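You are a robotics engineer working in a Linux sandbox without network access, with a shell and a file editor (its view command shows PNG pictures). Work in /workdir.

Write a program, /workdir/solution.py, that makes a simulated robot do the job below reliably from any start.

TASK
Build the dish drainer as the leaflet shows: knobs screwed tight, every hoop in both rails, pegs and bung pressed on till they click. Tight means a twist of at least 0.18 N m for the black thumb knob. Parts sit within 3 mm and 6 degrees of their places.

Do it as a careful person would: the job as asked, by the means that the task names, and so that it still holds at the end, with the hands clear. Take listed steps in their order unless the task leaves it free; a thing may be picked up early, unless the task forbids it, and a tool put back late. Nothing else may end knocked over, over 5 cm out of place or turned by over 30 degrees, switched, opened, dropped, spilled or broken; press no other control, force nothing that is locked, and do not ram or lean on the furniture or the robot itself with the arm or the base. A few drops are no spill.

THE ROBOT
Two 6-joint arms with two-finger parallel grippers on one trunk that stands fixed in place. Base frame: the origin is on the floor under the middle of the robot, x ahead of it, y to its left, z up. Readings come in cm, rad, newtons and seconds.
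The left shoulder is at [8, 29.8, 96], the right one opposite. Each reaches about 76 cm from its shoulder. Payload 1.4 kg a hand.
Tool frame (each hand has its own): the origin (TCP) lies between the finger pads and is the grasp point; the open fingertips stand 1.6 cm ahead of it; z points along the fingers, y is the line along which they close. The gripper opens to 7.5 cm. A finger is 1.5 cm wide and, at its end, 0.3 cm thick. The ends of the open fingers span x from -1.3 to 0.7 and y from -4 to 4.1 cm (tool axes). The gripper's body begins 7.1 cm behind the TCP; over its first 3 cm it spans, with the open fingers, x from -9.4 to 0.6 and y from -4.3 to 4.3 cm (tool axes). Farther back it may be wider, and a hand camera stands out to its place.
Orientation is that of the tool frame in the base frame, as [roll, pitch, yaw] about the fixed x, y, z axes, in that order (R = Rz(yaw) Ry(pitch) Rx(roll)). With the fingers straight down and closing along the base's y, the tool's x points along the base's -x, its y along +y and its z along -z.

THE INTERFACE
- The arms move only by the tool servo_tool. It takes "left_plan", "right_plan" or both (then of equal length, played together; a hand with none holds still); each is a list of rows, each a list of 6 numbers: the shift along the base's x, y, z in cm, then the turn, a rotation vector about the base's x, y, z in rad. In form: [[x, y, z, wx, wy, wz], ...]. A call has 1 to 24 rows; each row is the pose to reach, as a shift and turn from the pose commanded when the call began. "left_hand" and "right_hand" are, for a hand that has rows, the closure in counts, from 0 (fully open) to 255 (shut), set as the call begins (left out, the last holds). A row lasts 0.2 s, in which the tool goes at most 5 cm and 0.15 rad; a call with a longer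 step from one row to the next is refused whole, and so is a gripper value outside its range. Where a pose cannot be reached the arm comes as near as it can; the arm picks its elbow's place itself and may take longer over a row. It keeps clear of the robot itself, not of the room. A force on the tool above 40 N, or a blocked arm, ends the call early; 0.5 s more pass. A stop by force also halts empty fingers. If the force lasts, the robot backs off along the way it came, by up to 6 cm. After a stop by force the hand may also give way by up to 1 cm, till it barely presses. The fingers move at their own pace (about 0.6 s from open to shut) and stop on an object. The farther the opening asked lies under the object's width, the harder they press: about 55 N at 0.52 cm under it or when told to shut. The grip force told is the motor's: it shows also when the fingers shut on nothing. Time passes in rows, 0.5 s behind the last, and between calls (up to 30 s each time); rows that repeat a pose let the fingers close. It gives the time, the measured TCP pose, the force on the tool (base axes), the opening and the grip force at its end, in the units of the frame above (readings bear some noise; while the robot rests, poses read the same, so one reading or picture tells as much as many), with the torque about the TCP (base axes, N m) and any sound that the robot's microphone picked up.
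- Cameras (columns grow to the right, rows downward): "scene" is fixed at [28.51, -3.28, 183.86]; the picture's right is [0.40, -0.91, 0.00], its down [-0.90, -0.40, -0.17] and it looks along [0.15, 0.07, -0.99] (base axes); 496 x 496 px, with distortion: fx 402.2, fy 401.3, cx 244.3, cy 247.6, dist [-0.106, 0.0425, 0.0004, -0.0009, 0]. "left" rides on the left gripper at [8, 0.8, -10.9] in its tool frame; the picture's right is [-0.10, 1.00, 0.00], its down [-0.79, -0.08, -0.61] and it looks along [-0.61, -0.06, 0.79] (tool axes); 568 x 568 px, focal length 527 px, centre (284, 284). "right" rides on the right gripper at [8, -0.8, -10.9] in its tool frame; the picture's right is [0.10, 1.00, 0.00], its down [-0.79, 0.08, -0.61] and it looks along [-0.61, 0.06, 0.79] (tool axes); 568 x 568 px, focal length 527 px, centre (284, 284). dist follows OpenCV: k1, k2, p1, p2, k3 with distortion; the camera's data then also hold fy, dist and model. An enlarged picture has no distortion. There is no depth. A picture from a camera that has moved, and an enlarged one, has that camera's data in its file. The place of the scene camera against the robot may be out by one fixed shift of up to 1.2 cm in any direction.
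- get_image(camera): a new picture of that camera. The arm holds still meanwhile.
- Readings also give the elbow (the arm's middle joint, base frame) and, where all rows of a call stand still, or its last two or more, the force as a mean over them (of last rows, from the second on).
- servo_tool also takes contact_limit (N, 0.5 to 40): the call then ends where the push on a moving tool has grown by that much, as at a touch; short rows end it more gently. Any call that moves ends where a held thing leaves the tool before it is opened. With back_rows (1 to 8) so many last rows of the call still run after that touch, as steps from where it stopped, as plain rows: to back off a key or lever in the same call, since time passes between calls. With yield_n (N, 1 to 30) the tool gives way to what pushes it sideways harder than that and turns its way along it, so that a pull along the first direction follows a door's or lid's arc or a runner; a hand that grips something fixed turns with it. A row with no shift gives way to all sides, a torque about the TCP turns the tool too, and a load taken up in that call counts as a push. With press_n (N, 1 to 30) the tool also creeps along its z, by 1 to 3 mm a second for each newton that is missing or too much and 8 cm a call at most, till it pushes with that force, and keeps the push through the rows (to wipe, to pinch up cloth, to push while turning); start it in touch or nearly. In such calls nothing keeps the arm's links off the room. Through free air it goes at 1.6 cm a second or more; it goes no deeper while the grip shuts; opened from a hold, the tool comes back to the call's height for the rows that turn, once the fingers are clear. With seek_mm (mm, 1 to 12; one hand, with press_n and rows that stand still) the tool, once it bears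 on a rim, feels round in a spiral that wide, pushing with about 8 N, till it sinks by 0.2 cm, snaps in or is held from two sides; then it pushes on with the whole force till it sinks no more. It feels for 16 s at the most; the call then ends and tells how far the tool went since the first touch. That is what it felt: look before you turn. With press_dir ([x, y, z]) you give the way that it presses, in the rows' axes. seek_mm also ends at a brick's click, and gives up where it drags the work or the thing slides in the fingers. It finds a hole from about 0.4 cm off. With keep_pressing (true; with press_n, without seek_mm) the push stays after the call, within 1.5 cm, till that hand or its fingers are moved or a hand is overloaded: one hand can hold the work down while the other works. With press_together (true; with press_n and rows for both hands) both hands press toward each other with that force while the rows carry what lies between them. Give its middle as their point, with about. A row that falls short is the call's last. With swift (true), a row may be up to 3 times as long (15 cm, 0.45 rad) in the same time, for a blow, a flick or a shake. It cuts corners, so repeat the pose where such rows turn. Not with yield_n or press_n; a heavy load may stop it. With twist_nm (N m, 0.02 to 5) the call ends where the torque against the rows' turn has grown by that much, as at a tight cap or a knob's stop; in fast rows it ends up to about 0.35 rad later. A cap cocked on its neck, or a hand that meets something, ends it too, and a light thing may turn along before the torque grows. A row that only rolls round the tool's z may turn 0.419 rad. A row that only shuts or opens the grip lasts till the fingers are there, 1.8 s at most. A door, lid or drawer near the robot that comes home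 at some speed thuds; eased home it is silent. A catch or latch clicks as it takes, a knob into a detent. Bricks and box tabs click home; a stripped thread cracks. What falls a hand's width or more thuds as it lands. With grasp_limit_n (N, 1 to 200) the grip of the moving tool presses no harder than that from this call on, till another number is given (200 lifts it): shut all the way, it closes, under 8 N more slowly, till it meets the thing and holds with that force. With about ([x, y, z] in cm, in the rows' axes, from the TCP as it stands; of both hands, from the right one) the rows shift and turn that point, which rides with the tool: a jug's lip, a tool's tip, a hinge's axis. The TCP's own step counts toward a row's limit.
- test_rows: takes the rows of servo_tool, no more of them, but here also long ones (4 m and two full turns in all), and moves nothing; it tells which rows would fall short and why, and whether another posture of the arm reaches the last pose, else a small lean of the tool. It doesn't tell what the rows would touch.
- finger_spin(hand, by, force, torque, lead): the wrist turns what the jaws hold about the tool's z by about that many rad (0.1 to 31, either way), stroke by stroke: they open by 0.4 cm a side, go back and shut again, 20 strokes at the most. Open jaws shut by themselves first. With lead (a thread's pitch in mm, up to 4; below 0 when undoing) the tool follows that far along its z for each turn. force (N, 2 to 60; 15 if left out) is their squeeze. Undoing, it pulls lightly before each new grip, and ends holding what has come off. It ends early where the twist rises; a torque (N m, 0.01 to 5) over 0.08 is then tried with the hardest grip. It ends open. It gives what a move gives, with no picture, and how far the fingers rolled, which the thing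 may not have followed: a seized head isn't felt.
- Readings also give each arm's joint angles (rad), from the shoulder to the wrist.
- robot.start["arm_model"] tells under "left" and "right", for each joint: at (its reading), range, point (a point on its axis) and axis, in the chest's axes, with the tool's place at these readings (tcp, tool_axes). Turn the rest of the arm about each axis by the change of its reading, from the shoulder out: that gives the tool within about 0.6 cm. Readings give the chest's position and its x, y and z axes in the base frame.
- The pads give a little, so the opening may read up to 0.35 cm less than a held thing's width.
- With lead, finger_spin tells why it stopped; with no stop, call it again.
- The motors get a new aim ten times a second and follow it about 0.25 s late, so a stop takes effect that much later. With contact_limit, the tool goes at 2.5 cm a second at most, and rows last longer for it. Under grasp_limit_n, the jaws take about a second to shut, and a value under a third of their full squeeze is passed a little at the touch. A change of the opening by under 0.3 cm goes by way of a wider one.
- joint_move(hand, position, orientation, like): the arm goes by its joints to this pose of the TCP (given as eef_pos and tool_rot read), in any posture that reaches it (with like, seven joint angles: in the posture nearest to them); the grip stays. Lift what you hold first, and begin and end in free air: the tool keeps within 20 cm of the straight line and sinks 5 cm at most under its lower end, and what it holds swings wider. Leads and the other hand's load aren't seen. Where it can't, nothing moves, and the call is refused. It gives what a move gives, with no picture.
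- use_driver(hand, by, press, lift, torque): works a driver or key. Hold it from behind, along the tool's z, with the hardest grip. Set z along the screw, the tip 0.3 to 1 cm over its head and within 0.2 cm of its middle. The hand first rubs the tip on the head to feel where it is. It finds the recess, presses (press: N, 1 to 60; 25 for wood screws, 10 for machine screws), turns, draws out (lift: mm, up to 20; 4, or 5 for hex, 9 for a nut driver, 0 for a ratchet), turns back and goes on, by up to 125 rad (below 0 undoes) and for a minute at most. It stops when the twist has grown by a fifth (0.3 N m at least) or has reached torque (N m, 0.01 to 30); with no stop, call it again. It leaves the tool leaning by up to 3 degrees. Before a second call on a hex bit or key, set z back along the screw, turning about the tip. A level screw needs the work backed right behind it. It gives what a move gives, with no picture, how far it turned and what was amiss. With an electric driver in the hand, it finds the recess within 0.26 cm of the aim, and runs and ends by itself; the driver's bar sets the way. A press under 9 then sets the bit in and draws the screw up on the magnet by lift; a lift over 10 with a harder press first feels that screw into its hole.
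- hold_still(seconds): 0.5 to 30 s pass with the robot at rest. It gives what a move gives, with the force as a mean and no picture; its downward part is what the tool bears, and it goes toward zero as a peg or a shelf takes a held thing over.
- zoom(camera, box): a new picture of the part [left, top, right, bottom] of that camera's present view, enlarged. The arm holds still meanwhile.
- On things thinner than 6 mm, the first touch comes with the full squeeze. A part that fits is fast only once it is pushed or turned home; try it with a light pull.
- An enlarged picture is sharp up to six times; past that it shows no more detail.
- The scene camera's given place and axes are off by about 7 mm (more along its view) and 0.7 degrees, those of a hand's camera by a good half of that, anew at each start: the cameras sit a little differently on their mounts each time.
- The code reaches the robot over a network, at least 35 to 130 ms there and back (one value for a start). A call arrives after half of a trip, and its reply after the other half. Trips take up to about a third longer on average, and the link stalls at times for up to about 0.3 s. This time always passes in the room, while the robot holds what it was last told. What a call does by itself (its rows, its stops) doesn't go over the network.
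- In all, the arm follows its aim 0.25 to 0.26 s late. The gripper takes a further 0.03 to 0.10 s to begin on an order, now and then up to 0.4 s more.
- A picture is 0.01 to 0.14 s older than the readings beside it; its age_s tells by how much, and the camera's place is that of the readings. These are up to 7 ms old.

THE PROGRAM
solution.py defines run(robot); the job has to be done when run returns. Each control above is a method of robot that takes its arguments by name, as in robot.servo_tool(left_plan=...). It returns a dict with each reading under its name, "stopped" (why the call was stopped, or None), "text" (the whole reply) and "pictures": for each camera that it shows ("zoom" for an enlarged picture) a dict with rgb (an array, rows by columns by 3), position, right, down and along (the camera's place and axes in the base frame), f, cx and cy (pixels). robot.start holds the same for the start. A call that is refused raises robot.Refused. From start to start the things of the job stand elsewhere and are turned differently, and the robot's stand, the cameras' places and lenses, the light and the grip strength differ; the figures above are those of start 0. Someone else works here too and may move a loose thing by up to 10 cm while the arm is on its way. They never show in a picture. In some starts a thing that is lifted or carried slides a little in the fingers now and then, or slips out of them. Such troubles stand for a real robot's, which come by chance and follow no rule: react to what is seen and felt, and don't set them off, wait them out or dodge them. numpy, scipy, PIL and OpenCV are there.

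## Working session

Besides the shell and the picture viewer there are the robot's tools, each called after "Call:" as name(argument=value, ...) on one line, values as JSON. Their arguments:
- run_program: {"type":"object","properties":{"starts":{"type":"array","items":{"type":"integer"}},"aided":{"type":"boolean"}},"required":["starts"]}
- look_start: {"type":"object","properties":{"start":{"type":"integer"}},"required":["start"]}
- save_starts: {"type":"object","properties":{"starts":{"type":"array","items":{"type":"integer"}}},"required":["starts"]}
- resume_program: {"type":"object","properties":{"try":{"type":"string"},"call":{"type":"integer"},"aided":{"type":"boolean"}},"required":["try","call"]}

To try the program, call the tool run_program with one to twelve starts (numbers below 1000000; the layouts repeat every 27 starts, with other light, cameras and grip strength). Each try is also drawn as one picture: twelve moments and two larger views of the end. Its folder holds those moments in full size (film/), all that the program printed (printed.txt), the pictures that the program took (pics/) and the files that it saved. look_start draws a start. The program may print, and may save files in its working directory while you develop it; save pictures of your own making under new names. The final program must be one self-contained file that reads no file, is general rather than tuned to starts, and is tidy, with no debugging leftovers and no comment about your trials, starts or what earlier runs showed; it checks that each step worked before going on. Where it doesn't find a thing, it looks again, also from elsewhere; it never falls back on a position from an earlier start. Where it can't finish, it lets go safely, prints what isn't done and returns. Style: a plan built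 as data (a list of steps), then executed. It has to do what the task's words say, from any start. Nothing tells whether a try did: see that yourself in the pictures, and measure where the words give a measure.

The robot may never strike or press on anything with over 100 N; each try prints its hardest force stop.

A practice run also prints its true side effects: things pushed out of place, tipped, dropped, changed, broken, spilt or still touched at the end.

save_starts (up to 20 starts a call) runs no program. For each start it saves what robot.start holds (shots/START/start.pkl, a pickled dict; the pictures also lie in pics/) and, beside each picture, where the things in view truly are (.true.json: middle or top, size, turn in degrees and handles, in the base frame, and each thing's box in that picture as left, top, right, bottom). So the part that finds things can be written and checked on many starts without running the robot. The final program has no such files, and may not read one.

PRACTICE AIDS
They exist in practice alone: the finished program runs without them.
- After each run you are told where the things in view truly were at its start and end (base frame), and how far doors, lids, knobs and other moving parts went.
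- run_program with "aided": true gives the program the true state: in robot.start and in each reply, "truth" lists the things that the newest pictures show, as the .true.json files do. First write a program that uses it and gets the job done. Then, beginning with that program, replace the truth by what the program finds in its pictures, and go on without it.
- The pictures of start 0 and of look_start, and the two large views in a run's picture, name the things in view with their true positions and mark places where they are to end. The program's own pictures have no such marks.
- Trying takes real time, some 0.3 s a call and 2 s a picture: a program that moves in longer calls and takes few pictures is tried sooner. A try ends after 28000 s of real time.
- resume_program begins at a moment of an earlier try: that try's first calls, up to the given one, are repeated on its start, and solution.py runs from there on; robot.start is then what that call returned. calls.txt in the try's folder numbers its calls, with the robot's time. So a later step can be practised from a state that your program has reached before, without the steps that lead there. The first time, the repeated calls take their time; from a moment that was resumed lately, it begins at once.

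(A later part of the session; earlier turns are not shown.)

```bash
cd /workdir && cat src/f_handling.py
```

```text
# ---------------------------------------------------------------- handling

HOVER = 4.5
FOOTPRINT = Shape([block((-HALF_WIDTH, HALF_WIDTH), (-HALF_LENGTH, HALF_LENGTH), (-1, RIM))])
PROBE = Shape([lathe([(0.5, 0), (0.5, 1.5)])])
Move = namedtuple("Move", "cost arm grip opening start end")


def hovering(shape, T, tool):
    """The tool backed off from a grip on a shape until the fingertips are above all of it."""
    depth = apply(T, shape.corners)[:, 2].max() - apply(tool, FINGERTIP * Z)[2]
    return backed(tool, max(HOVER, depth + 1.2))


class Handler(Bench):
    """Looks at loose things closely, picks them up and puts them down."""

    def nearest_arm(self, point):
        return min(self.arms, key=lambda arm: norm(point[:2] - arm.chain.foot[:2]))

    def loose(self, part=None):
        return [thing for thing in self.things if thing.shape not in (BASE, STAND)
                and not thing.mounted and part in (None, thing.shape)]

    def close_view(self, points, distance, bodies, unlike=None):
        """A slanting view from a hand that shows the most of the points, unlike another view."""
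        middle = points.mean(0)
        arm = self.nearest_arm(middle)
        self.call_on(arm)
        if arm.opening < OPEN - 0.3:
            arm.set_opening(OPEN)

        def merit(tool):
            view = arm.foresight(tool)
            shown = (view.shows(points, 25) & self.in_sight(view, points, bodies)).mean()
            slant = min(angle(view.eye - middle, Z), 50 * DEG)
            apart = min(angle(view.eye - middle, unlike.eye - middle), 60 * DEG) if unlike else 0
            return 3 * shown + slant + 2 * apart - 0.15 * norm(arm.angles(tool) - arm.angles(arm.aim))

        for farther in (0, 5, 10, 20):
            options = self.viewpoints(arm, [middle], distance + farther, 20)
            if options:
                self.travel(arm, max(options, key=merit))
                return arm.look()
        raise Trouble("there is no place to look from")

    def audit(self, view, *but):
        """Checks the other loose things that a close view happens to show; tells whether none is gone."""
        gone = []
        for thing in self.loose():
            part, bodies = thing.shape, self.bodies(thing)
            if (thing in but or part is HOOP or norm(thing.middle - view.eye) > 40
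                    or self.in_sight(view, apply(thing.pose, np.r_[part.inner, part.swatch]), bodies).mean() < 0.75):
                continue
            found = self.match(part, thing.pose, view, bodies, 0.5, 0.1)
            if not thing.sure and found.upright and found.likeness > 0.9 * part.usual_likeness and part is not RAIL:
                thing.pose, thing.sure = found.pose, True
            elif thing.sure and found.likeness < 0.12:
                thing.sure = False
                gone.append(thing)
        return not gone

    def look_out(self, arm, thing):
        """A view taken before the hand goes down, in which the neighbours must be where they were."""
        view = arm.look()
        if not self.audit(view, thing):
            raise Trouble(f"something near the {thing.shape.name} has been moved")
        return view

    def readings(self, thing, view):
        """Matches for a thing round its last place: lying flat, and leaning on something."""
        part, bodies = thing.shape, self.bodies(thing)
        flat = self.spot(part, view, grid(thing.middle, 2.4, 2.4, 0.3), bodies)
        best = max(flat, default=Match(0.0, thing.pose, view))
        leaning = [self.match(part, thing.pose, view, bodies, 0.3, 0.15)]
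        if max(best, *leaning).likeness < 0.75 or not best.upright:
            upright = max((found for found in flat if found.upright), default=best)
            guesses = [thing.pose, best.pose] + [upright.pose] * (upright is not best)
            for guess, axis in itertools.product(guesses, circle(1, 0, count=6)):
                tilt = turn(axis * min(0.55 / part.leverage[0], 0.45), apply(guess, part.middle))
                leaning.append(self.match(part, tilt @ guess, view, bodies, 0.3, 0.2))
        leaning = [self.match(part, found.pose, view, bodies, 0.1, 0.1) for found in sorted(leaning)[-6:]]
        matches = flat + [found._replace(leaning=True) for found in leaning]
        best = max(matches)
        if best.likeness < (0.8 if part.colour else 0.5):
            elsewhere = [found for found in self.spot(part, view, grid(thing.middle, 12, 12, 0.5), bodies, 6, 0.1)
                         if found.likeness > best.likeness + 0.05 and found.evidence > 0.7 * best.evidence
                         and self.vacant(part, found.pose, thing)]
            if elsewhere:
                return [max(elsewhere)]
        return matches

    def cross_check(self, thing, firsts, seconds):
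        """Of the readings in two views, the way of lying that fits both best."""
        part, bodies = thing.shape, self.bodies(thing)

        def seen_like(found, anchor):
            """A reading tried in the view of another, in its own place and in that of the other."""
            shift = apply(anchor.pose, part.middle) - apply(found.pose, part.middle)
            guesses = [pose(shift) @ found.pose] + [found.pose] * int(norm(shift) > 0.5)
            again = max(self.match(part, T, anchor.view, bodies, 0.35, 0.02 + 0.05 * found.leaning) for T in guesses)
            return again._replace(leaning=found.leaning)

        pairs = []
        for found in sorted(firsts)[-10:] + sorted(seconds)[-10:]:
            first = seen_like(seen_like(found, max(seconds)), max(firsts))
            pairs.append((first, seen_like(first, max(seconds))))
        return self.ranged(part, *max(pairs, key=lambda pair: pair[0].evidence + pair[1].evidence))

    def ranged(self, part, first, second):
        """The second match at the middle one of three ranges: by its size, by the first match and by the ground."""
        points = np.array([apply(found.pose, part.middle) for found in (first, second)])
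        rays = unit(points - [first.view.eye, second.view.eye])
        crossing = np.linalg.lstsq(rays.T, points[0] - points[1], rcond=None)[0][1]
        farther = np.median([0, crossing, self.floor_gap(part, second.pose) / -rays[1, 2]])
        return second._replace(pose=pose(farther * rays[1]) @ second.pose)

    def examine(self, thing):
        """Finds out just how a thing lies, from two sides unless it plainly stands upright.

        Tells whether it was there; if not, it is forgotten.
        """
        part, view, earlier = thing.shape, None, None
        for _ in range(4):
            before = thing.middle
            view = self.close_view(apply(thing.pose, part.inner), 20 + 1.2 * part.radius, self.bodies(thing), view)
            matches = self.readings(thing, view)
            self.audit(view, thing)
            found = max(matches)
            if found.likeness < 0.7 * part.usual_likeness:
                continue
            moved = norm(apply(found.pose, part.middle) - before) > 2.4
            plain = found.likeness > 0.6 or thing.sure and norm(found.pose[:3, 3] - thing.pose[:3, 3]) < 0.6
            if earlier and not moved:
                found = self.cross_check(thing, earlier, matches)
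            thing.pose, thing.leaning = found.pose, found.leaning
            if not moved and (earlier or found.upright and plain):
                thing.sure = True
                return True
            earlier = matches
        self.things.remove(thing)
        self.refuted.append(thing)
        return False

    def check_place(self, carrier, view=None):
        """Finds the base or the stand by hand; the fixed camera helps out, and a far shift has to be seen twice."""
        for _ in range(4):
            before = carrier.pose
            view = self.close_view(apply(before, carrier.shape.skin[::9]), 38, [], view)
            if not self.refind(carrier, view):
                self.call_on(None)
                self.refind(carrier, self.scene_view(apply(before, circle(32, 0))))
            elif norm(change(before, carrier.pose)[:3]) < 2.2:
                return view
        raise Trouble(f"the {'base' if carrier is self.base else 'hoop stand'} is not to be found")

    def empty_slots(self, but=None):
        hoops = [hoop for hoop in self.all_of(HOOP) if hoop is not but]
        return [T for T in self.stand.pose @ STAND_SLOTS if all(norm((T - hoop.pose)[:2, 3]) > 2 for hoop in hoops)]

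    def examine_stand(self):
        """Measures the hoop stand, and looks in its slots for any hoop that is missed."""
        view = None
        for _ in range(3):
            view = self.check_place(self.stand, view)
            matches = [self.match(HOOP, slot, view, self.bodies(), 0.1, 0.2) for slot in self.empty_slots()]
            likely = sorted(matches, reverse=True)[:len(STAND_SLOTS) - len(self.all_of(HOOP))]
            self.things += [Thing(HOOP, found.pose) for found in likely if found.likeness > 0.42]
            if len(self.all_of(HOOP)) == len(STAND_SLOTS):
                self.stand.sure = True
                return
        raise Trouble("a hoop is not in the stand")

    def forget_doubles(self):
        """Of two things that have turned out to be the same, keeps one to be looked at again."""
        for one, other in itertools.combinations(self.loose(), 2):
            if one.shape is other.shape and norm(one.middle - other.middle) < 2.0 and other in self.things:
                self.things.remove(other)
                one.sure = False

    def take_inventory(self):
        """Finds whatever is missing, and looks closely at whatever is in doubt."""
        with self.keeping_high():
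            for _ in range(30):
                self.forget_doubles()
                if doubtful := [thing for thing in self.loose() if not thing.sure]:
                    self.examine(min(doubtful, key=lambda thing: thing.middle[1]))
                elif self.missing():
                    self.survey()
                elif not self.stand.sure or len(self.all_of(HOOP)) < len(STAND_SLOTS):
                    self.examine_stand()
                else:
                    return
        raise Trouble("the parts cannot be made out")

    def locate(self, thing):
        """Measures a thing that is about to be gripped; tells whether it was there."""
        found = self.examine(thing)
        self.take_inventory()
        return found and thing in self.things

    def track(self, thing, view, slack):
        """Follows a thing as the hand comes nearer; one that is on its guides goes with the base."""
        if thing.mounted:
            self.track_base(view, apply(inv(self.base.pose), thing.pose[:3, 3]))
            return
        lean, bodies = slack / 2 if thing.leaning else 0.015, self.bodies(thing)
        found = self.match(thing.shape, thing.pose, view, bodies, slack, lean)
        if found.likeness < 0.6:
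            rough = self.match(thing.shape, thing.pose, view, bodies, 3 * slack, lean)
            other = self.match(thing.shape, rough.pose, view, bodies, slack, lean)
            if other.likeness > found.likeness + 0.1:
                found = other
        if found.likeness > 0.25 or found.support > 0.45:
            thing.pose = found.pose
        elif self.in_sight(view, apply(thing.pose, thing.shape.inner), bodies).mean() > 0.3:
            raise Trouble(f"the {thing.shape.name} has moved")

    def reach(self, arm, thing, grip, poses, opening, rise=HOVER, ignore=(), spare=0.25):
        """Of some poses of a thing, the one where a grip is easiest, and its cost."""
        hand, options = whole_hand(round(opening, 1)), []
        for T in poses:
            tool = T @ grip.tool
            if tool[2, 2] > -0.25 or (hand.corners @ tool[2, :3]).min() + tool[2, 3] < self.table + 0.1:
                continue
            if arm.room(tool) > 0.06:
                room = min(map(arm.room, (tool, raised(tool, rise), hovering(thing.shape, T, tool))))
                if room > 0.06:
                    misses = sum(norm(change(miss, tool) / [3, 3, 3, 1, 1, 1]) < 0.45 for miss in thing.misses)
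                    options.append((0.3 / room + 0.2 * abs(arm.angles(tool)[5]) + 3 * misses, T, tool))
        best = (np.inf, None)
        for cost, T, tool in sorted(options, key=lambda option: option[0]):
            if cost < best[0] - 0.3 and self.floor_gap(hand, tool) > 0.1 and self.gap(hand, tool, ignore, 0.3) > 0.25:
                gap = min(*(self.gap(hand, backed(tool, h), ignore) for h in (0, 1.5, 3, HOVER)),
                          *(self.gap(hand_shape(grip.width), raised(tool, h), [thing]) for h in (0, 2)))
                if gap > spare and min(self.wrist_gap(arm, raised(tool, h)) for h in (0, rise)) > 1.0:
                    sights = apply(T, [grip.point, grip.point * [1, 1, 0.2]])
                    screens = self.bodies(thing, self.base, margin=0.15 if thing in ignore else 0.9)
                    cost += 1 / gap + 2 * hidden((tool @ arm.mount)[:3, 3], sights, screens).sum()
                    cost += 3 * (self.floor_gap(hand, tool, 0.6) < 0.1)
                    best = min(best, (cost, T), key=lambda option: option[0])
        return best

    def holds(self, thing, grips, arms):
        """Moves without an end: the ways in which a thing can be gripped where it lies, best first."""
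        part, found = thing.shape, []
        gap = self.floor_gap(part, thing.pose)
        starts = part.alike(raised(thing.pose, -max(gap, -0.4) if gap < 0.3 else 0))
        for grip, arm in itertools.product(grips, arms):
            for play, extra in ((2.0, 0), (1.0, 1), (0.6, 5)):
                opening = min(grip.width + play, OPEN)
                cost, start = self.reach(arm, thing, grip, starts, opening)
                if start is not None:
                    start = pose(thing.pose[:3, 3], start[:3, :3])
                    found.append(Move(grip.cost + cost + extra, arm, grip, opening, start, None))
                    break
        return sorted(found, key=lambda move: move.cost)

    def plan_move(self, thing, holds, ends, rise=HOVER, spare=0.25):
        """The best move that takes a thing, by one of some holds, to one of some poses; or None."""
        best = None
        for hold in holds:
            if best and hold.cost > best.cost - 1:
                break
            cost, end = self.reach(hold.arm, thing, hold.grip, ends, hold.grip.release, rise, [thing], spare)
            if end is not None and (not best or hold.cost + cost < best.cost):
                best = hold._replace(cost=hold.cost + cost, end=end)
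        return best

    def grasp(self, thing, move):
        arm, grip = move.arm, move.grip
        thing.pose = thing.origin = move.start
        thing.misses.append(move.start @ grip.tool)
        self.call_on(arm)
        arm.set_opening(move.opening)
        self.travel(arm, hovering(thing.shape, thing.pose, thing.pose @ grip.tool))
        self.track(thing, self.look_out(arm, thing), 0.25)
        tool = thing.pose @ grip.tool
        high = hovering(thing.shape, thing.pose, tool)
        arm.play([high] * 2 + between(high, backed(tool, 0.3), 0.5), rest=3)
        if arm.read("contact_force")[2] > 16:
            raise Trouble(f"the fingers met something on their way to the {thing.shape.name}")
        self.track(thing, arm.look(), 0.1)
        arm.line(thing.pose @ grip.tool, 0.2, rest=1)
        if arm.read("contact_force")[2] > 10:
            arm.line(backed(arm.tool, 0.25), rest=4)
        arm.set_opening(0)
        hold = inv(arm.tool) @ thing.pose
        point = apply(hold, grip.point)
        hold = pose(-Y * point[1]) @ turn(swing((hold @ grip.tool)[:3, 1], Y), point) @ hold
        arm.held, arm.hold, arm.grip = thing, hold, grip
        if not arm.gripping:
            raise Trouble(f"the fingers missed the {thing.shape.name}")
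        thing.misses.clear()

    def pick(self, thing, move):
        """Grips and lifts a thing. A leaning rail is levelled first, for it may be cocked on a stud."""
        self.grasp(thing, move)
        arm, tool, lean = move.arm, move.arm.tool, swing(thing.pose[:3, 2], Z)
        level = raised(turn(lean, thing.middle) @ tool, thing.shape.radius * norm(lean))
        if thing.shape is RAIL and 2 * DEG < norm(lean) < 10 * DEG and self.gap(RAIL, thing.pose, [thing]) < 0.3:
            if arm.room(raised(level, HOVER)) > 0.03:
                tool = level
                arm.line(tool, 0.3, rest=2)
        arm.line(raised(tool, HOVER), 0.4 if thing.shape is HOOP else 0.8)

    def check_hold(self, arm, view):
        """Measures where the held thing is in the fingers; tells whether it was seen."""
        thing, tool = arm.held, arm.tool
        if not arm.gripping:
            raise Trouble(f"the {thing.shape.name} has slipped out")
        frame = tool @ pose(apply(arm.hold, arm.grip.point))
        sway = 8 if thing.shape is HOOP else 1
        spread = np.array([0.04, 0.02, 0.04, 0.1 * sway, 0.4, 0.1])
        found = None
        for wide in (1, [8, 1, 8, 4, 12, 2], [20, 2, 20, 5, 30, 4]):
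            other = fit(thing.shape, tool @ arm.hold, [view], spread * wide, self.bodies(thing), frame)
            if not found or other.support > found.support + 0.06 + 5 / (found.count + 1):
                found = other
        if found.support < 0.25 and found.count > 30:
            return False
        thing.pose, arm.hold = found.pose, inv(tool) @ found.pose
        return True

    def let_go(self, arm):
        thing, arm.held = arm.held, None
        if not thing.mounted:
            thing.pose = arm.tool @ arm.hold
        arm.set_opening(arm.grip.release)
        arm.line(hovering(thing.shape, thing.pose, arm.aim), 0.6, rest=2)

    def put_down(self, arm, end):
        """Sets the held thing down by sight or, if it is not seen, by touch."""
        self.travel(arm, raised(end @ inv(arm.hold), 3.0))
        if self.check_hold(arm, arm.look()):
            tool = end @ inv(arm.hold)
            near = raised(tool, 0.6)
            arm.play(between(arm.aim, near, 0.6) + between(near, raised(tool, -0.15), 0.2), rest=1)
        else:
            arm.press(3, rest=15)
        self.let_go(arm)

    def free_places(self, thing, rotation, near, within, keep_out=()):
        """Free places, the roomy and the near ones first: for each, the poses that fit there."""
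        part, standing = thing.shape, thing.shape.standing(rotation)
        low, high = self.mat.points[:, :2].min(0) - [0, 15], self.mat.points[:, :2].max(0) + [0, 16]
        footprint = apply(standing, part.inner[::len(part.inner) // 20 + 1] / 0.75 - part.middle / 3)
        footprint = (footprint[:, None] + circle(1.0, 0, count=4)).reshape(-1, 3)
        turns = [turn(Z * (self.mat_yaw + yaw * DEG)) for yaw in range(0, 360, 90 if part is RAIL else 15)]
        footprints = np.vstack([apply(T, footprint) for T in turns])
        places, taken = self.on_ground(grid(near, within, within, 1.5)), []
        places = places[((places[:, :2] > low) & (places[:, :2] < high)).all(1)]
        places = places[np.argsort(norm(places[:, :2] - near[:2], axis=1))]
        for spare, place in itertools.product((2.8, 2.0) if part is RAIL else (2.0, 1.0), places):
            if any(norm(place - other) < 2 * min(spare, 2) for other in taken):
                continue
            if self.gap(PROBE, pose(place), [thing]) < spare:
                continue
            under = self.on_ground(footprints + place)
            fine = (under[:, 2] == place[2]) & ((under[:, :2] > low) & (under[:, :2] < high)).all(1)
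            for solid in keep_out:
                fine &= solid.distance(footprints + place) > 0
            poses = [pose(place) @ T @ standing for T in itertools.compress(turns, fine.reshape(len(turns), -1).all(1))]
            poses = [T for T in poses if self.gap(part, T, [thing], spare) == spare]
            if poses:
                taken.append(place)
                yield [each for T in poses for each in part.alike(T, 4 if rotation[2, 2] < 0.999 else 1)]

    def carry(self, thing, holds, places, next_grips=None):
        """Takes a thing to the first of some places that will do; tells whether there was one."""
        for ends in itertools.islice(places, 24 if holds else 0):
            move = self.plan_move(thing, holds, ends, spare=1.0)
            if move and next_grips and not self.can_grip(thing, move.end, next_grips):
                ends = [T for T in ends if self.can_grip(thing, T, next_grips)]
                move = self.plan_move(thing, holds, ends, spare=1.0)
            if move:
                self.pick(thing, move)
                self.put_down(move.arm, move.end)
                return True
        return False

    def can_grip(self, thing, T, grips):
        """Whether a thing that is let go in a pose can be taken again by one of some grips."""
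        poses = thing.shape.alike(thing.shape.settled(T), 4)
        return any(self.reach(arm, thing, grip, poses, grip.release, ignore=[thing])[0] < np.inf
                   for grip in grips for arm in self.arms)

    def set_aside(self, thing, keep_out=()):
        """Moves a thing to a handy place: upright, or lying so that the next grip can right it or turn it round."""
        part, middle = thing.shape, thing.middle
        tilt, holds = angle(thing.pose[:3, 2], Z), self.holds(thing, part.grips, self.arms)
        arms = sorted({hold.arm for hold in holds}, key=lambda arm: norm((middle - arm.chain.foot)[:2]))
        righting = [grip for grip in part.grips if 40 < abs(grip.pitch) < (70 if part.leans else 55)]
        turning = [grip for grip in part.grips if grip.pitch == -90]
        for rest in part.rests:
            new_tilt = angle(rest[:3, 2], Z)
            if new_tilt > tilt + 0.6:
                break
            steep, slanting = ([grip for grip in part.grips[::2] if low <= (rest @ grip.tool)[2, 2] < high]
                               for low, high in ((-2, -0.9), (-0.9, -0.6)))
            next_grips = [righting, turning] if 1 < new_tilt < 2 else [steep, slanting]
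            for grips, arm, rotation in itertools.product(next_grips, arms, part.releases(rest)):
                places = (ends for ends in self.free_places(thing, rotation, arm.chain.foot + 36 * X, 36, keep_out)
                          if new_tilt < tilt - 0.3 or norm(apply(ends[0], part.middle) - middle) > 2)
                if self.carry(thing, holds, places, grips):
                    return True
        return False

    def shift(self, thing, keep_out=()):
        """Sets a thing aside or, if it is hemmed in, one of its neighbours."""
        if self.set_aside(thing, keep_out):
            return
        around = lathe([(15, 0), (15, 200)], *thing.middle[:2])
        for other in sorted(self.in_lane(around, self.loose()), key=lambda other: norm(other.middle - thing.middle)):
            if other is not thing and other.shape is not HOOP and other in self.things:
                if not self.locate(other) or self.set_aside(other, [*keep_out, around]):
                    return
        raise Trouble(f"the {thing.shape.name} cannot be gripped where it lies")

    def lane(self, shape, T, way):
        """The room that a shape sweeps on its way, with some to spare."""
        points = apply(T, shape.corners)
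        points = points[ConvexHull(points).vertices, None] + np.r_[circle(2.2, -1, count=8), circle(2.2, 20, count=8)]
        return Solid(np.r_[points, points + way].reshape(-1, 3))

    def in_lane(self, lane, things):
        return [thing for thing in things if lane.distance(apply(thing.pose, thing.shape.points)).min() < 0]

    def working_place(self):
        """Where the base should stand so that a hand can turn straight above each stud."""
        base = self.base.pose
        front = self.mat.points[:, 0].min()

        def cost(goal):
            way = goal - base[:3, 3]
            lane = self.lane(FOOTPRINT, base, way)
            studs = apply(base, [(*stud, 0) for stud in STUDS]) + way
            far = max(min(norm((stud - arm.frames(arm.aim)[0, :3, 3])[:2]) for arm in self.arms) for stud in studs)
            overhang = front + 0.5 - (apply(base, [(*post, 0) for post in STUDS + PINS]) + way)[:, 0].min()
            cramped = 17.5 - abs(studs[:, 1] - self.stand.middle[1]).min()
            return (0.3 * max(far - 43.5, 0) ** 2 + 2 * max(overhang, 0) ** 2 + 0.2 * max(overhang + 3, 0)
                    + 0.25 * max(cramped, 0) + 0.15 * norm(way) + min(norm(way), 0.7)
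                    + len(self.in_lane(lane, self.loose())) + 99 * len(self.in_lane(lane, [self.stand])))

        return min(grid(base[:3, 3] - 10 * X, 12, 18, 1.0), key=cost)

    def rim_grip(self, way):
        """The arm and the grip for sliding the base, where the pull runs through its middle."""
        base = self.base.pose
        half = np.array([HALF_WIDTH, HALF_LENGTH]) - 0.2
        point = (way @ base[:3, :3])[:2]
        across = np.argmax(abs(point) / half)
        point *= half[across] / abs(point[across])
        options = []
        for aside, yaw, roll, arm in itertools.product((0, -2, 2, -4, 4), (0, 180), (0, -7, 7), self.arms):
            at = point.copy()
            at[1 - across] = np.clip(at[1 - across] + aside, 3 - half[1 - across], half[1 - across] - 3)
            grips = pinches((*at, RIM - 0.4), 0.4, 0.25, abs(aside) + abs(roll), yaw + 90 - 90 * across, roll)
            for grip in (grip for grip in grips if abs(grip.pitch) <= 15):
                cost, _ = self.reach(arm, self.base, grip, [base], 2.4)
                if cost < np.inf and arm.room(pose(way) @ base @ grip.tool) > 0.1:
                    lane = self.lane(whole_hand(2.4), base @ grip.tool, way)
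                    options.append((cost + grip.cost + 3 * len(self.in_lane(lane, self.loose())), arm, grip, lane))
        if not options:
            raise Trouble("the rim of the base is out of reach")
        return min(options, key=lambda option: option[0])[1:]

    def pull_base(self, arm, grip, way):
        self.call_on(arm)
        arm.set_opening(2.4)
        self.travel(arm, raised(self.base.pose @ grip.tool, HOVER))
        self.track_base(arm.look(), grip.point, 3.0)
        tool = self.base.pose @ grip.tool
        arm.line(raised(tool, 1.0), 0.7, rest=2)
        arm.line(tool, 0.3, rest=2)
        arm.set_opening(0)
        if not 0.15 < arm.opening < 0.8:
            raise Trouble("the fingers missed the rim")
        end = pose(way) @ tool
        for force in (3, 4.5, 6, 8):
            left = (end[:3, 3] - arm.tool[:3, 3]) @ unit(way)
            if left > 0.6:
                path = between(pose(-left * unit(way)) @ end, end, 0.6)
                arm.play([arm.pushing(T, force * unit(way)) for T in path], rest=2)
        arm.line(arm.tool, 0.6)
        self.shift_load(self.base, pose((arm.tool - tool)[:3, 3]) @ self.base.pose)
        self.level(self.base)
        arm.set_opening(2.0)
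        arm.line(raised(arm.aim, HOVER))

    def track_base(self, view, point, doubt=1.0):
        """Measures the base against the hand, most exactly round a point of the base."""
        base = self.base.pose
        shape, bodies = self.assembly([thing for thing in self.load(self.base) if thing.shape in (BASE, RAIL)])
        if len(shape.visible_edges(base, view, bodies)[0]) < 80:
            shape, bodies = self.assembly(self.landmarks(self.base))
        about = apply(base, point)
        guess = turn(swing(base[:3, 2], Z), about) @ base
        spread = np.array([0.12 * doubt, 0.12 * doubt, 0.08 + 0.04 * doubt, 0.4, 0.4, 0.3 * doubt])
        frame = pose(about, guess[:3, :3])
        found = fit(shape, guess, [view], spread, bodies, frame)
        if found.support < 0.7:
            others = [fit(shape, guess @ pose(Y * along), [view], (0.6, 0.25, *spread[2:5], 2), bodies, frame)
                      for along in (-1.5, -1, -0.5, 0, 0.5, 1, 1.5)]
            other = fit(shape, max(others, key=lambda each: each.support).pose, [view], spread, bodies, frame)
            if other.support > found.support + 0.04 and other.support * other.count > found.support * found.count + 3:
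                found = other
        if found.support > 0.27:
            self.shift_load(self.base, found.pose)
        elif found.count > 50:
            raise Trouble("the base has moved")

    def clear_way(self, way):
        """Sets aside what the base or the hand would run into; returns the arm and its grip."""
        lanes = [self.lane(FOOTPRINT, self.base.pose, way)]
        for _ in range(20):
            blocking = self.in_lane(lanes[0], self.loose())
            if not blocking:
                arm, grip, lane = self.rim_grip(way)
                lanes[1:] = [lane]
                blocking = self.in_lane(lane, self.loose())
                if not blocking:
                    return arm, grip
            thing = max(blocking, key=lambda thing: thing.shape.radius)
            if self.locate(thing) and any(self.in_lane(lane, [thing]) for lane in lanes):
                self.shift(thing, lanes)
        raise Trouble("the way of the base cannot be cleared")

    def bring_base_near(self):
        for near_enough in (1.2, 2.1, 2.1):
            way = self.working_place() - self.base.pose[:3, 3]
            if norm(way) < near_enough:
                return
            self.pull_base(*self.clear_way(way), way)
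            self.check_place(self.base)
```

```bash
cd /workdir && cat src/d_arm.py
```

```text
# ---------------------------------------------------------------- arms

OPEN = 7.5
STIFFNESS = np.array([80, 80, 80, 10, 10, 10]) * 100.0  # N cm per rad

# What calibration finds, and how large each error may be expected to be.
OFFSETS, SAG, FOOT, TIP, MOUNT = np.split(np.arange(24), [6, 12, 15, 18])
ERROR_SIZES = np.repeat([3 * DEG, 1 * DEG, 1.5, 0.6, 0.35, 0.5 * DEG], [6, 6, 3, 3, 3, 3])


class Trouble(Exception):
    """Something did not go as planned; the step may be tried again."""


class Link:
    """The robot, its newest readings, and the arm whose order it is known to hold."""

    def __init__(self, robot):
        self.robot = robot
        self.readings = robot.start
        self.heard = ""
        self.in_step = None

    def call(self, name, **arguments):
        try:
            reply = getattr(self.robot, name)(**arguments)
        except self.robot.Refused as refusal:
            raise Trouble(f"{name} was refused: {refusal}") from None
        if "left_eef_pos" in reply:
            self.readings = reply
        self.heard += str(reply.get("heard", ""))
        return reply

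    def picture(self, camera, box=None):
        if box is None:
            return self.call("get_image", camera=camera)["pictures"][camera]
        return self.call("zoom", camera=camera, box=box)["pictures"]["zoom"]


class Chain:
    """An arm's links. Its angles count from the upright, stretched arm."""

    AXES = (Z, Y, Y, Y, X, Z)

    def __init__(self, model, chest):
        at, limits, points, axes = (np.delete(model[key], 2, axis=0)
                                    for key in ("at", "range", "point", "axis"))
        points = points + chest
        tool = pose(np.add(model["tcp"], chest), np.transpose(model["tool_axes"]))
        wrist = points[5] + axes[5] * ((points[4] - points[5]) @ axes[5])
        self.foot = np.r_[points[0, :2], points[1, 2]]
        self.lengths = norm(np.diff([self.foot, *points[1:4], wrist], axis=0), axis=1)
        self.steps = [self.foot, *(self.lengths[:, None] * [X, Z, Z, Z]), np.zeros(3)]
        self.to_tool = (tool[:3, 3] - wrist) @ tool[:3, :3]
        q = self.angles(tool)
        signs = np.sign((self.joint_axes(self.frames(q)) * axes).sum(1))
        self.limits = np.sort(q[:, None] + signs[:, None] * (limits - at[:, None]))
        self.limits[2, 0] = 0.3

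    def frames(self, q):
        """The frame behind each joint, then the tool's."""
        found = [np.eye(4)]
        for step, axis, value in zip(self.steps, self.AXES, q):
            found.append(found[-1] @ pose(step, rot(axis * value)))
        return np.array(found[1:] + [found[-1] @ pose(self.to_tool)])

    def tool(self, q):
        return self.frames(q)[-1]

    def joint_axes(self, frames):
        return np.einsum("kij,kj->ki", frames[:6, :3, :3], self.AXES)

    def torques(self, q, point, force):
        """What a force at a point of the tool does to each joint."""
        frames = self.frames(q)
        levers = apply(frames[-1], point) - frames[:6, :3, 3]
        return (np.cross(levers, force) * self.joint_axes(frames)).sum(1)

    def angles(self, tool):
        out, upper, fore, last = self.lengths
        x, y, z = tool[:3, 3] - tool[:3, :3] @ self.to_tool - self.foot
        heading = math.atan2(y, x)
        R = rot(-Z * heading) @ tool[:3, :3]
        slope = math.atan2(R[0, 2], R[2, 2]) % (2 * np.pi)
        r, z = math.hypot(x, y) - out - last * math.sin(slope), z - last * math.cos(slope)
        cosine = (r * r + z * z - upper ** 2 - fore ** 2) / (2 * upper * fore)
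        elbow = math.acos(max(-1, min(1, cosine)))
        shoulder = math.atan2(r, z) - math.atan2(fore * math.sin(elbow), upper + fore * math.cos(elbow))
        return np.array([heading, shoulder, elbow, slope - shoulder - elbow,
                         math.atan2(-R[1, 2], math.hypot(R[1, 0], R[1, 1])), math.atan2(R[1, 0], R[1, 1])])

    def room(self, q):
        """How far the nearest joint is from its limit."""
        return min((q - self.limits[:, 0]).min(), (self.limits[:, 1] - q).min())


class Arm:
    """One arm, driven in true poses: its calibration stands between them and the readings."""

    def __init__(self, link, side):
        start = link.robot.start
        self.link, self.side = link, side
        self.chain = Chain(start["arm_model"][side], start["chest position"])
        self.order = self.reading
        self.given_mount = inv(self.reading) @ camera_of(start["pictures"][side])
        self.errors = np.zeros(len(ERROR_SIZES))
        self.sightings = []
        self.balance = np.ones(3)
        self.held = self.grip = None
        self.waiting_yaw = 0.0
        self.hold = np.eye(4)

    def read(self, name):
        return np.array(self.link.readings[f"{self.side}_{name}"])

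    @property
    def reading(self):
        return pose(self.read("eef_pos"), Rotation.from_euler("xyz", self.read("tool_rot")).as_matrix())

    @property
    def opening(self):
        return max(float(self.read("gripper_width")), 0.0)

    @property
    def gripping(self):
        return self.held is not None and abs(self.opening - self.grip.width + 0.1) < 0.3

    @property
    def tool(self):
        return self.corrected(self.reading, self.errors)

    @property
    def aim(self):
        return self.corrected(self.order, self.errors)

    def joint_errors(self, q, errors):
        return errors[OFFSETS] + errors[SAG] * self.chain.torques(q, (-4, 0, -12), -Z / 30)

    def corrected(self, reading, errors):
        q = self.chain.angles(reading)
        return pose(errors[FOOT]) @ self.chain.tool(q + self.joint_errors(q, errors)) @ pose(errors[TIP])

    def uncorrected(self, tool):
        true = q = self.angles(tool)
        for _ in range(2):
            q = true - self.joint_errors(q, self.errors)
        return self.chain.tool(q)

    def angles(self, tool):
        return self.chain.angles(pose(-self.errors[FOOT]) @ tool @ pose(-self.errors[TIP]))

    def placed(self, q):
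        return pose(self.errors[FOOT]) @ self.chain.tool(q) @ pose(self.errors[TIP])

    def frames(self, tool):
        return pose(self.errors[FOOT]) @ self.chain.frames(self.angles(tool))

    def room(self, tool):
        q = self.angles(tool)
        return min(self.chain.room(q), self.chain.room(q - self.errors[OFFSETS]))

    @property
    def mount(self):
        return changed(self.given_mount, self.errors[MOUNT])

    def view(self, picture):
        tool = self.tool
        return View(picture, tool @ self.mount, hand_shape(round(self.opening, 1)).bodies(tool, 0.12), self.balance)

    def foresight(self, tool):
        """What the camera would take in from a pose, with the hand open."""
        blank = self.link.robot.start["pictures"][self.side]
        return View(blank, tool @ self.mount, hand_shape(OPEN).bodies(tool, 0.6))

    def look(self):
        return self.view(self.link.picture(self.side))

    def note(self, reading, camera, information, slack):
        """Keeps where the camera was found: in the room or, with no reading, on the hand."""
        doubt = inv(information + 1e-2 * np.eye(6))
        doubt += np.diag(np.repeat([slack, 2 * slack * DEG], 3) ** 2)
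        self.sightings.append((reading, camera, inv(np.linalg.cholesky(doubt))))

    def calibrate(self):
        """Fits the errors to all sightings; returns how far off each of them is left."""
        def misses(scaled):
            errors = scaled * ERROR_SIZES
            mount = changed(self.given_mount, errors[MOUNT])
            return np.concatenate([scaled] + [
                weight @ change(camera, mount if reading is None else self.corrected(reading, errors) @ mount)
                for reading, camera, weight in self.sightings])

        result = least_squares(misses, self.errors / ERROR_SIZES + 1e-2, loss="soft_l1", f_scale=2,
                               max_nfev=25, ftol=1e-4)
        self.errors = result.x * ERROR_SIZES
        return norm(result.fun[len(ERROR_SIZES):].reshape(-1, 6), axis=1)

    def renew_order(self):
        """A stop or a move by joints leaves the robot with orders of its own; this sets a known one."""
        reading = self.reading
        with contextlib.suppress(Trouble):
            self.link.call("joint_move", hand=self.side, position=self.read("eef_pos").tolist(),
                           orientation=self.read("tool_rot").tolist(), like=self.read("joint angles").tolist())
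            self.order, self.link.in_step = reading, self

    def play(self, poses, rest=0, **options):
        """Moves through true poses, a row each if the speed limits allow; tells of a wanted stop."""
        if poses and self.link.in_step is not self:
            self.renew_order()
        orders, haste = [self.order], 3 if options.get("swift") else 1
        for tool in poses:
            orders += between(orders[-1], self.uncorrected(tool), 4.8 * haste, 0.145 * haste)
        orders = orders[1:] + orders[-1:] * rest
        for first in range(0, len(orders), 24):
            batch = orders[first:first + 24]
            options[f"{self.side}_plan"] = [change(self.order, T).tolist() for T in batch]
            reply = self.link.call("servo_tool", **options)
            self.order = batch[-1]
            if reply["stopped"] or "short" in reply["text"]:
                self.order, self.link.in_step = self.reading, None
                if reply["stopped"] and options.keys() & {"twist_nm", "press_n", "contact_limit"}:
                    return True
                if poses or reply["stopped"]:
                    raise Trouble(f"the {self.side} arm was stopped: {reply['stopped'] or 'out of reach'}")
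        return False

    def line(self, tool, pace=1.5, rest=0):
        self.play(between(self.aim, tool, pace, 0.1), rest)

    def pushing(self, tool, force):
        """The order under which the soft arm, held at a pose, pushes with a force."""
        q = self.angles(tool)
        return self.placed(q + self.chain.torques(q, (0, 0, 0), force) / STIFFNESS)

    def press(self, force, rest=5, **options):
        """Bears straight down with a force."""
        down = unit(change(self.order, self.uncorrected(raised(self.aim, -1)))[:3])
        self.play([], rest, press_n=force, press_dir=down.tolist(), **options)
        self.order, self.link.in_step = self.reading, None

    def set_opening(self, opening):
        counts = int(np.clip(round(255 * (1 - opening / OPEN)), 0, 255))
        self.play([], rest=2, **{f"{self.side}_hand": counts})
```

```bash
cd /workdir && ls runs | tail -14 && grep -n "does not go down\|mount hoop\|STEP\|step" runs/035_start135/log.txt | head -40; cat dev/l.sh; cat dev/hoops.py
```

```text
034_start88
034_start89
035_start135
035_start136
035_start137
035_start138
035_start140
035_start142
035_start143
035_start144
035_start145
035_start146
035_start148
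035_start151
2497:[751 p178 1559s] ===== mount hoop 1
2544:[778 p185 1605s] CHECKPOINT 778 mount hoop 1
2545:[778 p185 1605s] ===== mount hoop 2
2575:[802 p192 1645s] CHECKPOINT 802 mount hoop 2
2576:[802 p192 1645s] ===== mount hoop 3
2606:[827 p199 1686s] CHECKPOINT 827 mount hoop 3
2607:[827 p199 1686s] ===== mount hoop 4
2663:[864 p209 1744s] CHECKPOINT 864 mount hoop 4
2664:[864 p209 1744s] ===== mount hoop 5
2729:[912 p222 1816s] CHECKPOINT 912 mount hoop 5
2730:[912 p222 1816s] ===== mount hoop 6
3127:[998 p254 2017s] CHECKPOINT 998 mount hoop 6
#!/bin/bash
# l.sh run from to [width]: log without any fits
grep -v "fit#\|False .'stops so far[^']*'\]\|LET_GO\|PUT_DOWN\|SNAP\|CHECKPOINT" /workdir/runs/$1/log.txt | awk -v a=${2:-0} -v b=${3:-99999} '{n=substr($1,2)+0; if(n>=a&&n<=b)print}' | tr -s ' ' | sed 's/^\[\([0-9]*\) \(p[0-9]*\) [0-9]*s\]/\1 \2/; s/\[ /[/g; s/ \]/]/g; s/; the commanded pose is now the measured one//' | cut -c1-${4:-170}
import pickle,numpy as np,sys,glob
for d in sorted(glob.glob(f'runs/{sys.argv[1]}*')):
    D=pickle.load(open(d+'/log.pkl','rb'));S={}
    for c,p,t in D.get('truth',[]):
        b=[x for x in t if x['name']=='drainer base']
        if not b: continue
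        b=b[0];a=np.radians(b['yaw']+90);R=np.array([[np.cos(a),np.sin(a)],[-np.sin(a),np.cos(a)]])
        for x in t:
            if x['name']=='wire hoop' and abs(x['centre'][2]-80.4)<.15:
                q=R@(np.array(x['centre'][:2])-b['centre'][:2])
                k=round((q[1]+2)/3)
                if 0<=k<6 and abs(q[0])<1:
                    v=x['tilt']*np.sign(q[1]+2-3*k) if x['tilt']>1 else x['tilt']
                    L=S.setdefault(k,[])
                    if not L or L[-1][1]!=v: L.append((c,v))
    print(d[-7:],' | '.join(' '.join(f'{c}:{v:.0f}' for c,v in S[k]) for k in sorted(S)))
```

```bash
cd /workdir && python dev/hoops.py 035
```

```text
tart135 775:0 778:1 | 799:1 | 824:0 827:2 | 849:1 852:3 864:1 | 885:1 888:-3 900:3 912:-3 | 934:-2 938:-3 940:-5
tart136 
tart137 1072:0 1075:1 | 1097:1 1101:-3 1117:2 | 1141:1 | 1170:1 | 1191:0 | 1216:0 1219:1
tart138 880:0 | 904:0 925:1 | 928:0 953:2 | 950:1 953:2 | 977:3 989:1 1001:3 | 1023:1 1027:-2 1029:-4
tart140 804:1 971:2 | 830:1 995:2 | 863:1 | 888:0 | 919:0 923:2 | 945:1
tart142 709:1 | 736:1 | 764:1 | 789:1 | 817:1 | 841:1
tart143 956:1 | 983:0 | 1009:1 | 1033:1 | 1060:1 | 1082:1
tart144 816:-2 820:1 867:-2 | 845:1 1029:2 | 869:1 873:0 | 897:1 | 929:1 1006:2 | 953:1 956:0
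tart145 903:1 | 933:1 936:0 973:1 | 961:3 973:1 985:3 1104:4 | 1006:1 1009:2 1021:-2 1033:-4 | 1055:1 1058:2 1070:-2 1082:2 | 1104:1 1107:4 1119:-2 1131:1
tart146 780:1 | 805:1 832:2 | 828:0 832:-2 844:3 856:-3 | 878:1 881:2 | 903:1 906:0 | 931:4 943:-2 955:4
tart148 792:0 796:-2 810:2 822:1 898:-2 | 848:1 852:0 | 876:1 | 901:1 | 925:2 | 947:1
tart151 
```

```bash
cd /workdir && sh dev/l.sh 035_start135 864 960 200; cat dev/mv.py
```

```text
864 p209 INSPECT hoop@[40.41 18.9 73.38] T0 v233
864 p209 -> [0.01 0. 0. 1.52 0.41 -0.3]
864 p209 ===== mount hoop 5
864 p209 EXAMINE hoop@[58.23 42.65 73.32] T0
867 p210 GRASP hoop@[58.41 42.69 73.27] T3 move(left c=3.3 g=0.00 z0=[0.41 0.01 -0.91] to [40.63 22.13 73.54] x1=[-1. 0.03 -0.])
877 p213 sight [0.08 0.43 5.12 0.08 0.34 5.16] hold [-0.13 -0.06 0.2 0.34 -0.01 0.07] F [1. 0.2 1.4] 0.04 
879 p214 sight [-0.09 0.37 3.18 -0.09 0.31 3.22] hold [-0.13 -0.08 0.18 0.36 0.12 0.1] F [0.3 0.8 2.8] 0.02 
881 p214 ready [-0.1 0.16 2.34 -0.1 0.16 2.34]
883 p214 enter True [-0.02 0.17 0.56 -0.02 0.17 0.54] hold [-0.13 -0.08 0.18 0.36 0.12 0.1] F [-1. 0.2 2.] 0.06 
885 p215 sight [-0.12 0.06 0.06 -0.12 0.07 0.11] hold [-0.14 -0. 0.14 -0.12 0.15 0.11] F [6. -0.4 3.9] -0.06 
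888 p216 INSPECT hoop@[40.5 22.33 73.4] T1 v240
888 p216 -> [0. 0. -0.05 3.17 0.26 0.16]
888 p216 GRASP hoop@[40.53 22.12 73.49] T0 move(left c=1.6 g=0.00 z0=[-0.01 -0.37 -0.93] to [40.53 22.12 73.54] x1=[-1. 0.03 -0.])
900 p219 INSPECT hoop@[40.49 21.92 73.33] T0 v243
900 p219 -> [-0.01 -0.01 -0.04 -1.77 0.14 0.01]
900 p219 GRASP hoop@[40.49 22.17 73.5] T0 move(left c=1.6 g=0.00 z0=[-0.01 -0.37 -0.93] to [40.49 22.17 73.54] x1=[-1. 0.03 -0.])
912 p222 INSPECT hoop@[40.48 21.95 73.39] T0 v246
912 p222 -> [0. 0. -0.03 3.42 0.16 0.12]
912 p222 ===== mount hoop 6
912 p222 EXAMINE hoop@[62.83 42.65 73.32] T0
915 p223 GRASP hoop@[62.48 42.64 73.15] T2 move(left c=3.9 g=0.50 z0=[0.34 0.29 -0.9] to [40.64 25.2 73.54] x1=[-0.97 -0.07 -0.24])
926 p226 sight [-0.18 0.34 5.48 -0.18 0.22 5.44] hold [0. -0.36 -0.13 2.21 0.02 -0.04] F [0.4 0. 1.6] 0.05 
928 p227 sight [-0.17 -0.2 3.3 -0.17 -0.12 3.25] hold [-0.02 -0.38 -0.12 2.28 -0.12 -0.03] F [0.2 0.9 2.9] -0.09 
930 p227 ready [0.01 -0.1 2.47 0.01 -0.11 2.46]
932 p227 enter True [-0.05 0.02 0.57 -0.05 -0. 0.59] hold [-0.02 -0.38 -0.12 2.28 -0.12 -0.03] F [-0.1 -0.2 2.2] -0.02 
934 p228 sight [-0.21 -0.11 0.3 -0.21 -0.15 0.37] hold [-0.11 -0.08 -0.24 0.57 -0.17 0.03] F [2.3 0.3 7.1] -0.04 
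936 p229 sight [-0.25 -0.09 0.33 -0.25 -0.13 0.41] hold [-0.12 -0.03 -0.26 0.27 -0.13 0.04] F [-0.8 1.2 4.8] -0.06 
938 p230 sight [-0.27 -0.1 0.31 -0.27 -0.16 0.4] hold [-0.14 0.08 -0.31 -0.4 -0.14 0.07] F [-3. 0.9 7.5] -0.06 
939 p230 REPLY servo_tool False ['the left tool went since the first touch: [0.01, -0.28, -0.11]']
940 p231 sight [-0.01 -0.29 0.35 -0. -0.5 0.29] hold [-0.26 0.44 -0.51 -2.63 -0.05 0.14] F [1.7 2.2 11.6] -0.18 
940 p231 RECOVER
946 p231 STOW left
951 p232 CHECK_PLACE BASE@[40.26 12.17 72.39] T0
955 p233 EXAMINE hoop@[65.47 42.09 74.87] T5
# mv.py run side from to
import pickle,sys
D=pickle.load(open(f'/workdir/runs/{sys.argv[1]}/log.pkl','rb'));s=sys.argv[2]
for m in D['moves']:
    if int(sys.argv[3])<=m[0]<=int(sys.argv[4]): r=m[3];print(m[0],m[1][:5],m[2] if m[1]!='joint_move' else '',r['time_s'],r[s+'_eef_pos'],r[s+'_tool_rot'],'w',r[s+'_gripper_width'],r[s+'_grasp_force'],'F',r[s+'_contact_force'],r.get('heard',''),'STOP' if r['stopped'] else '')
```

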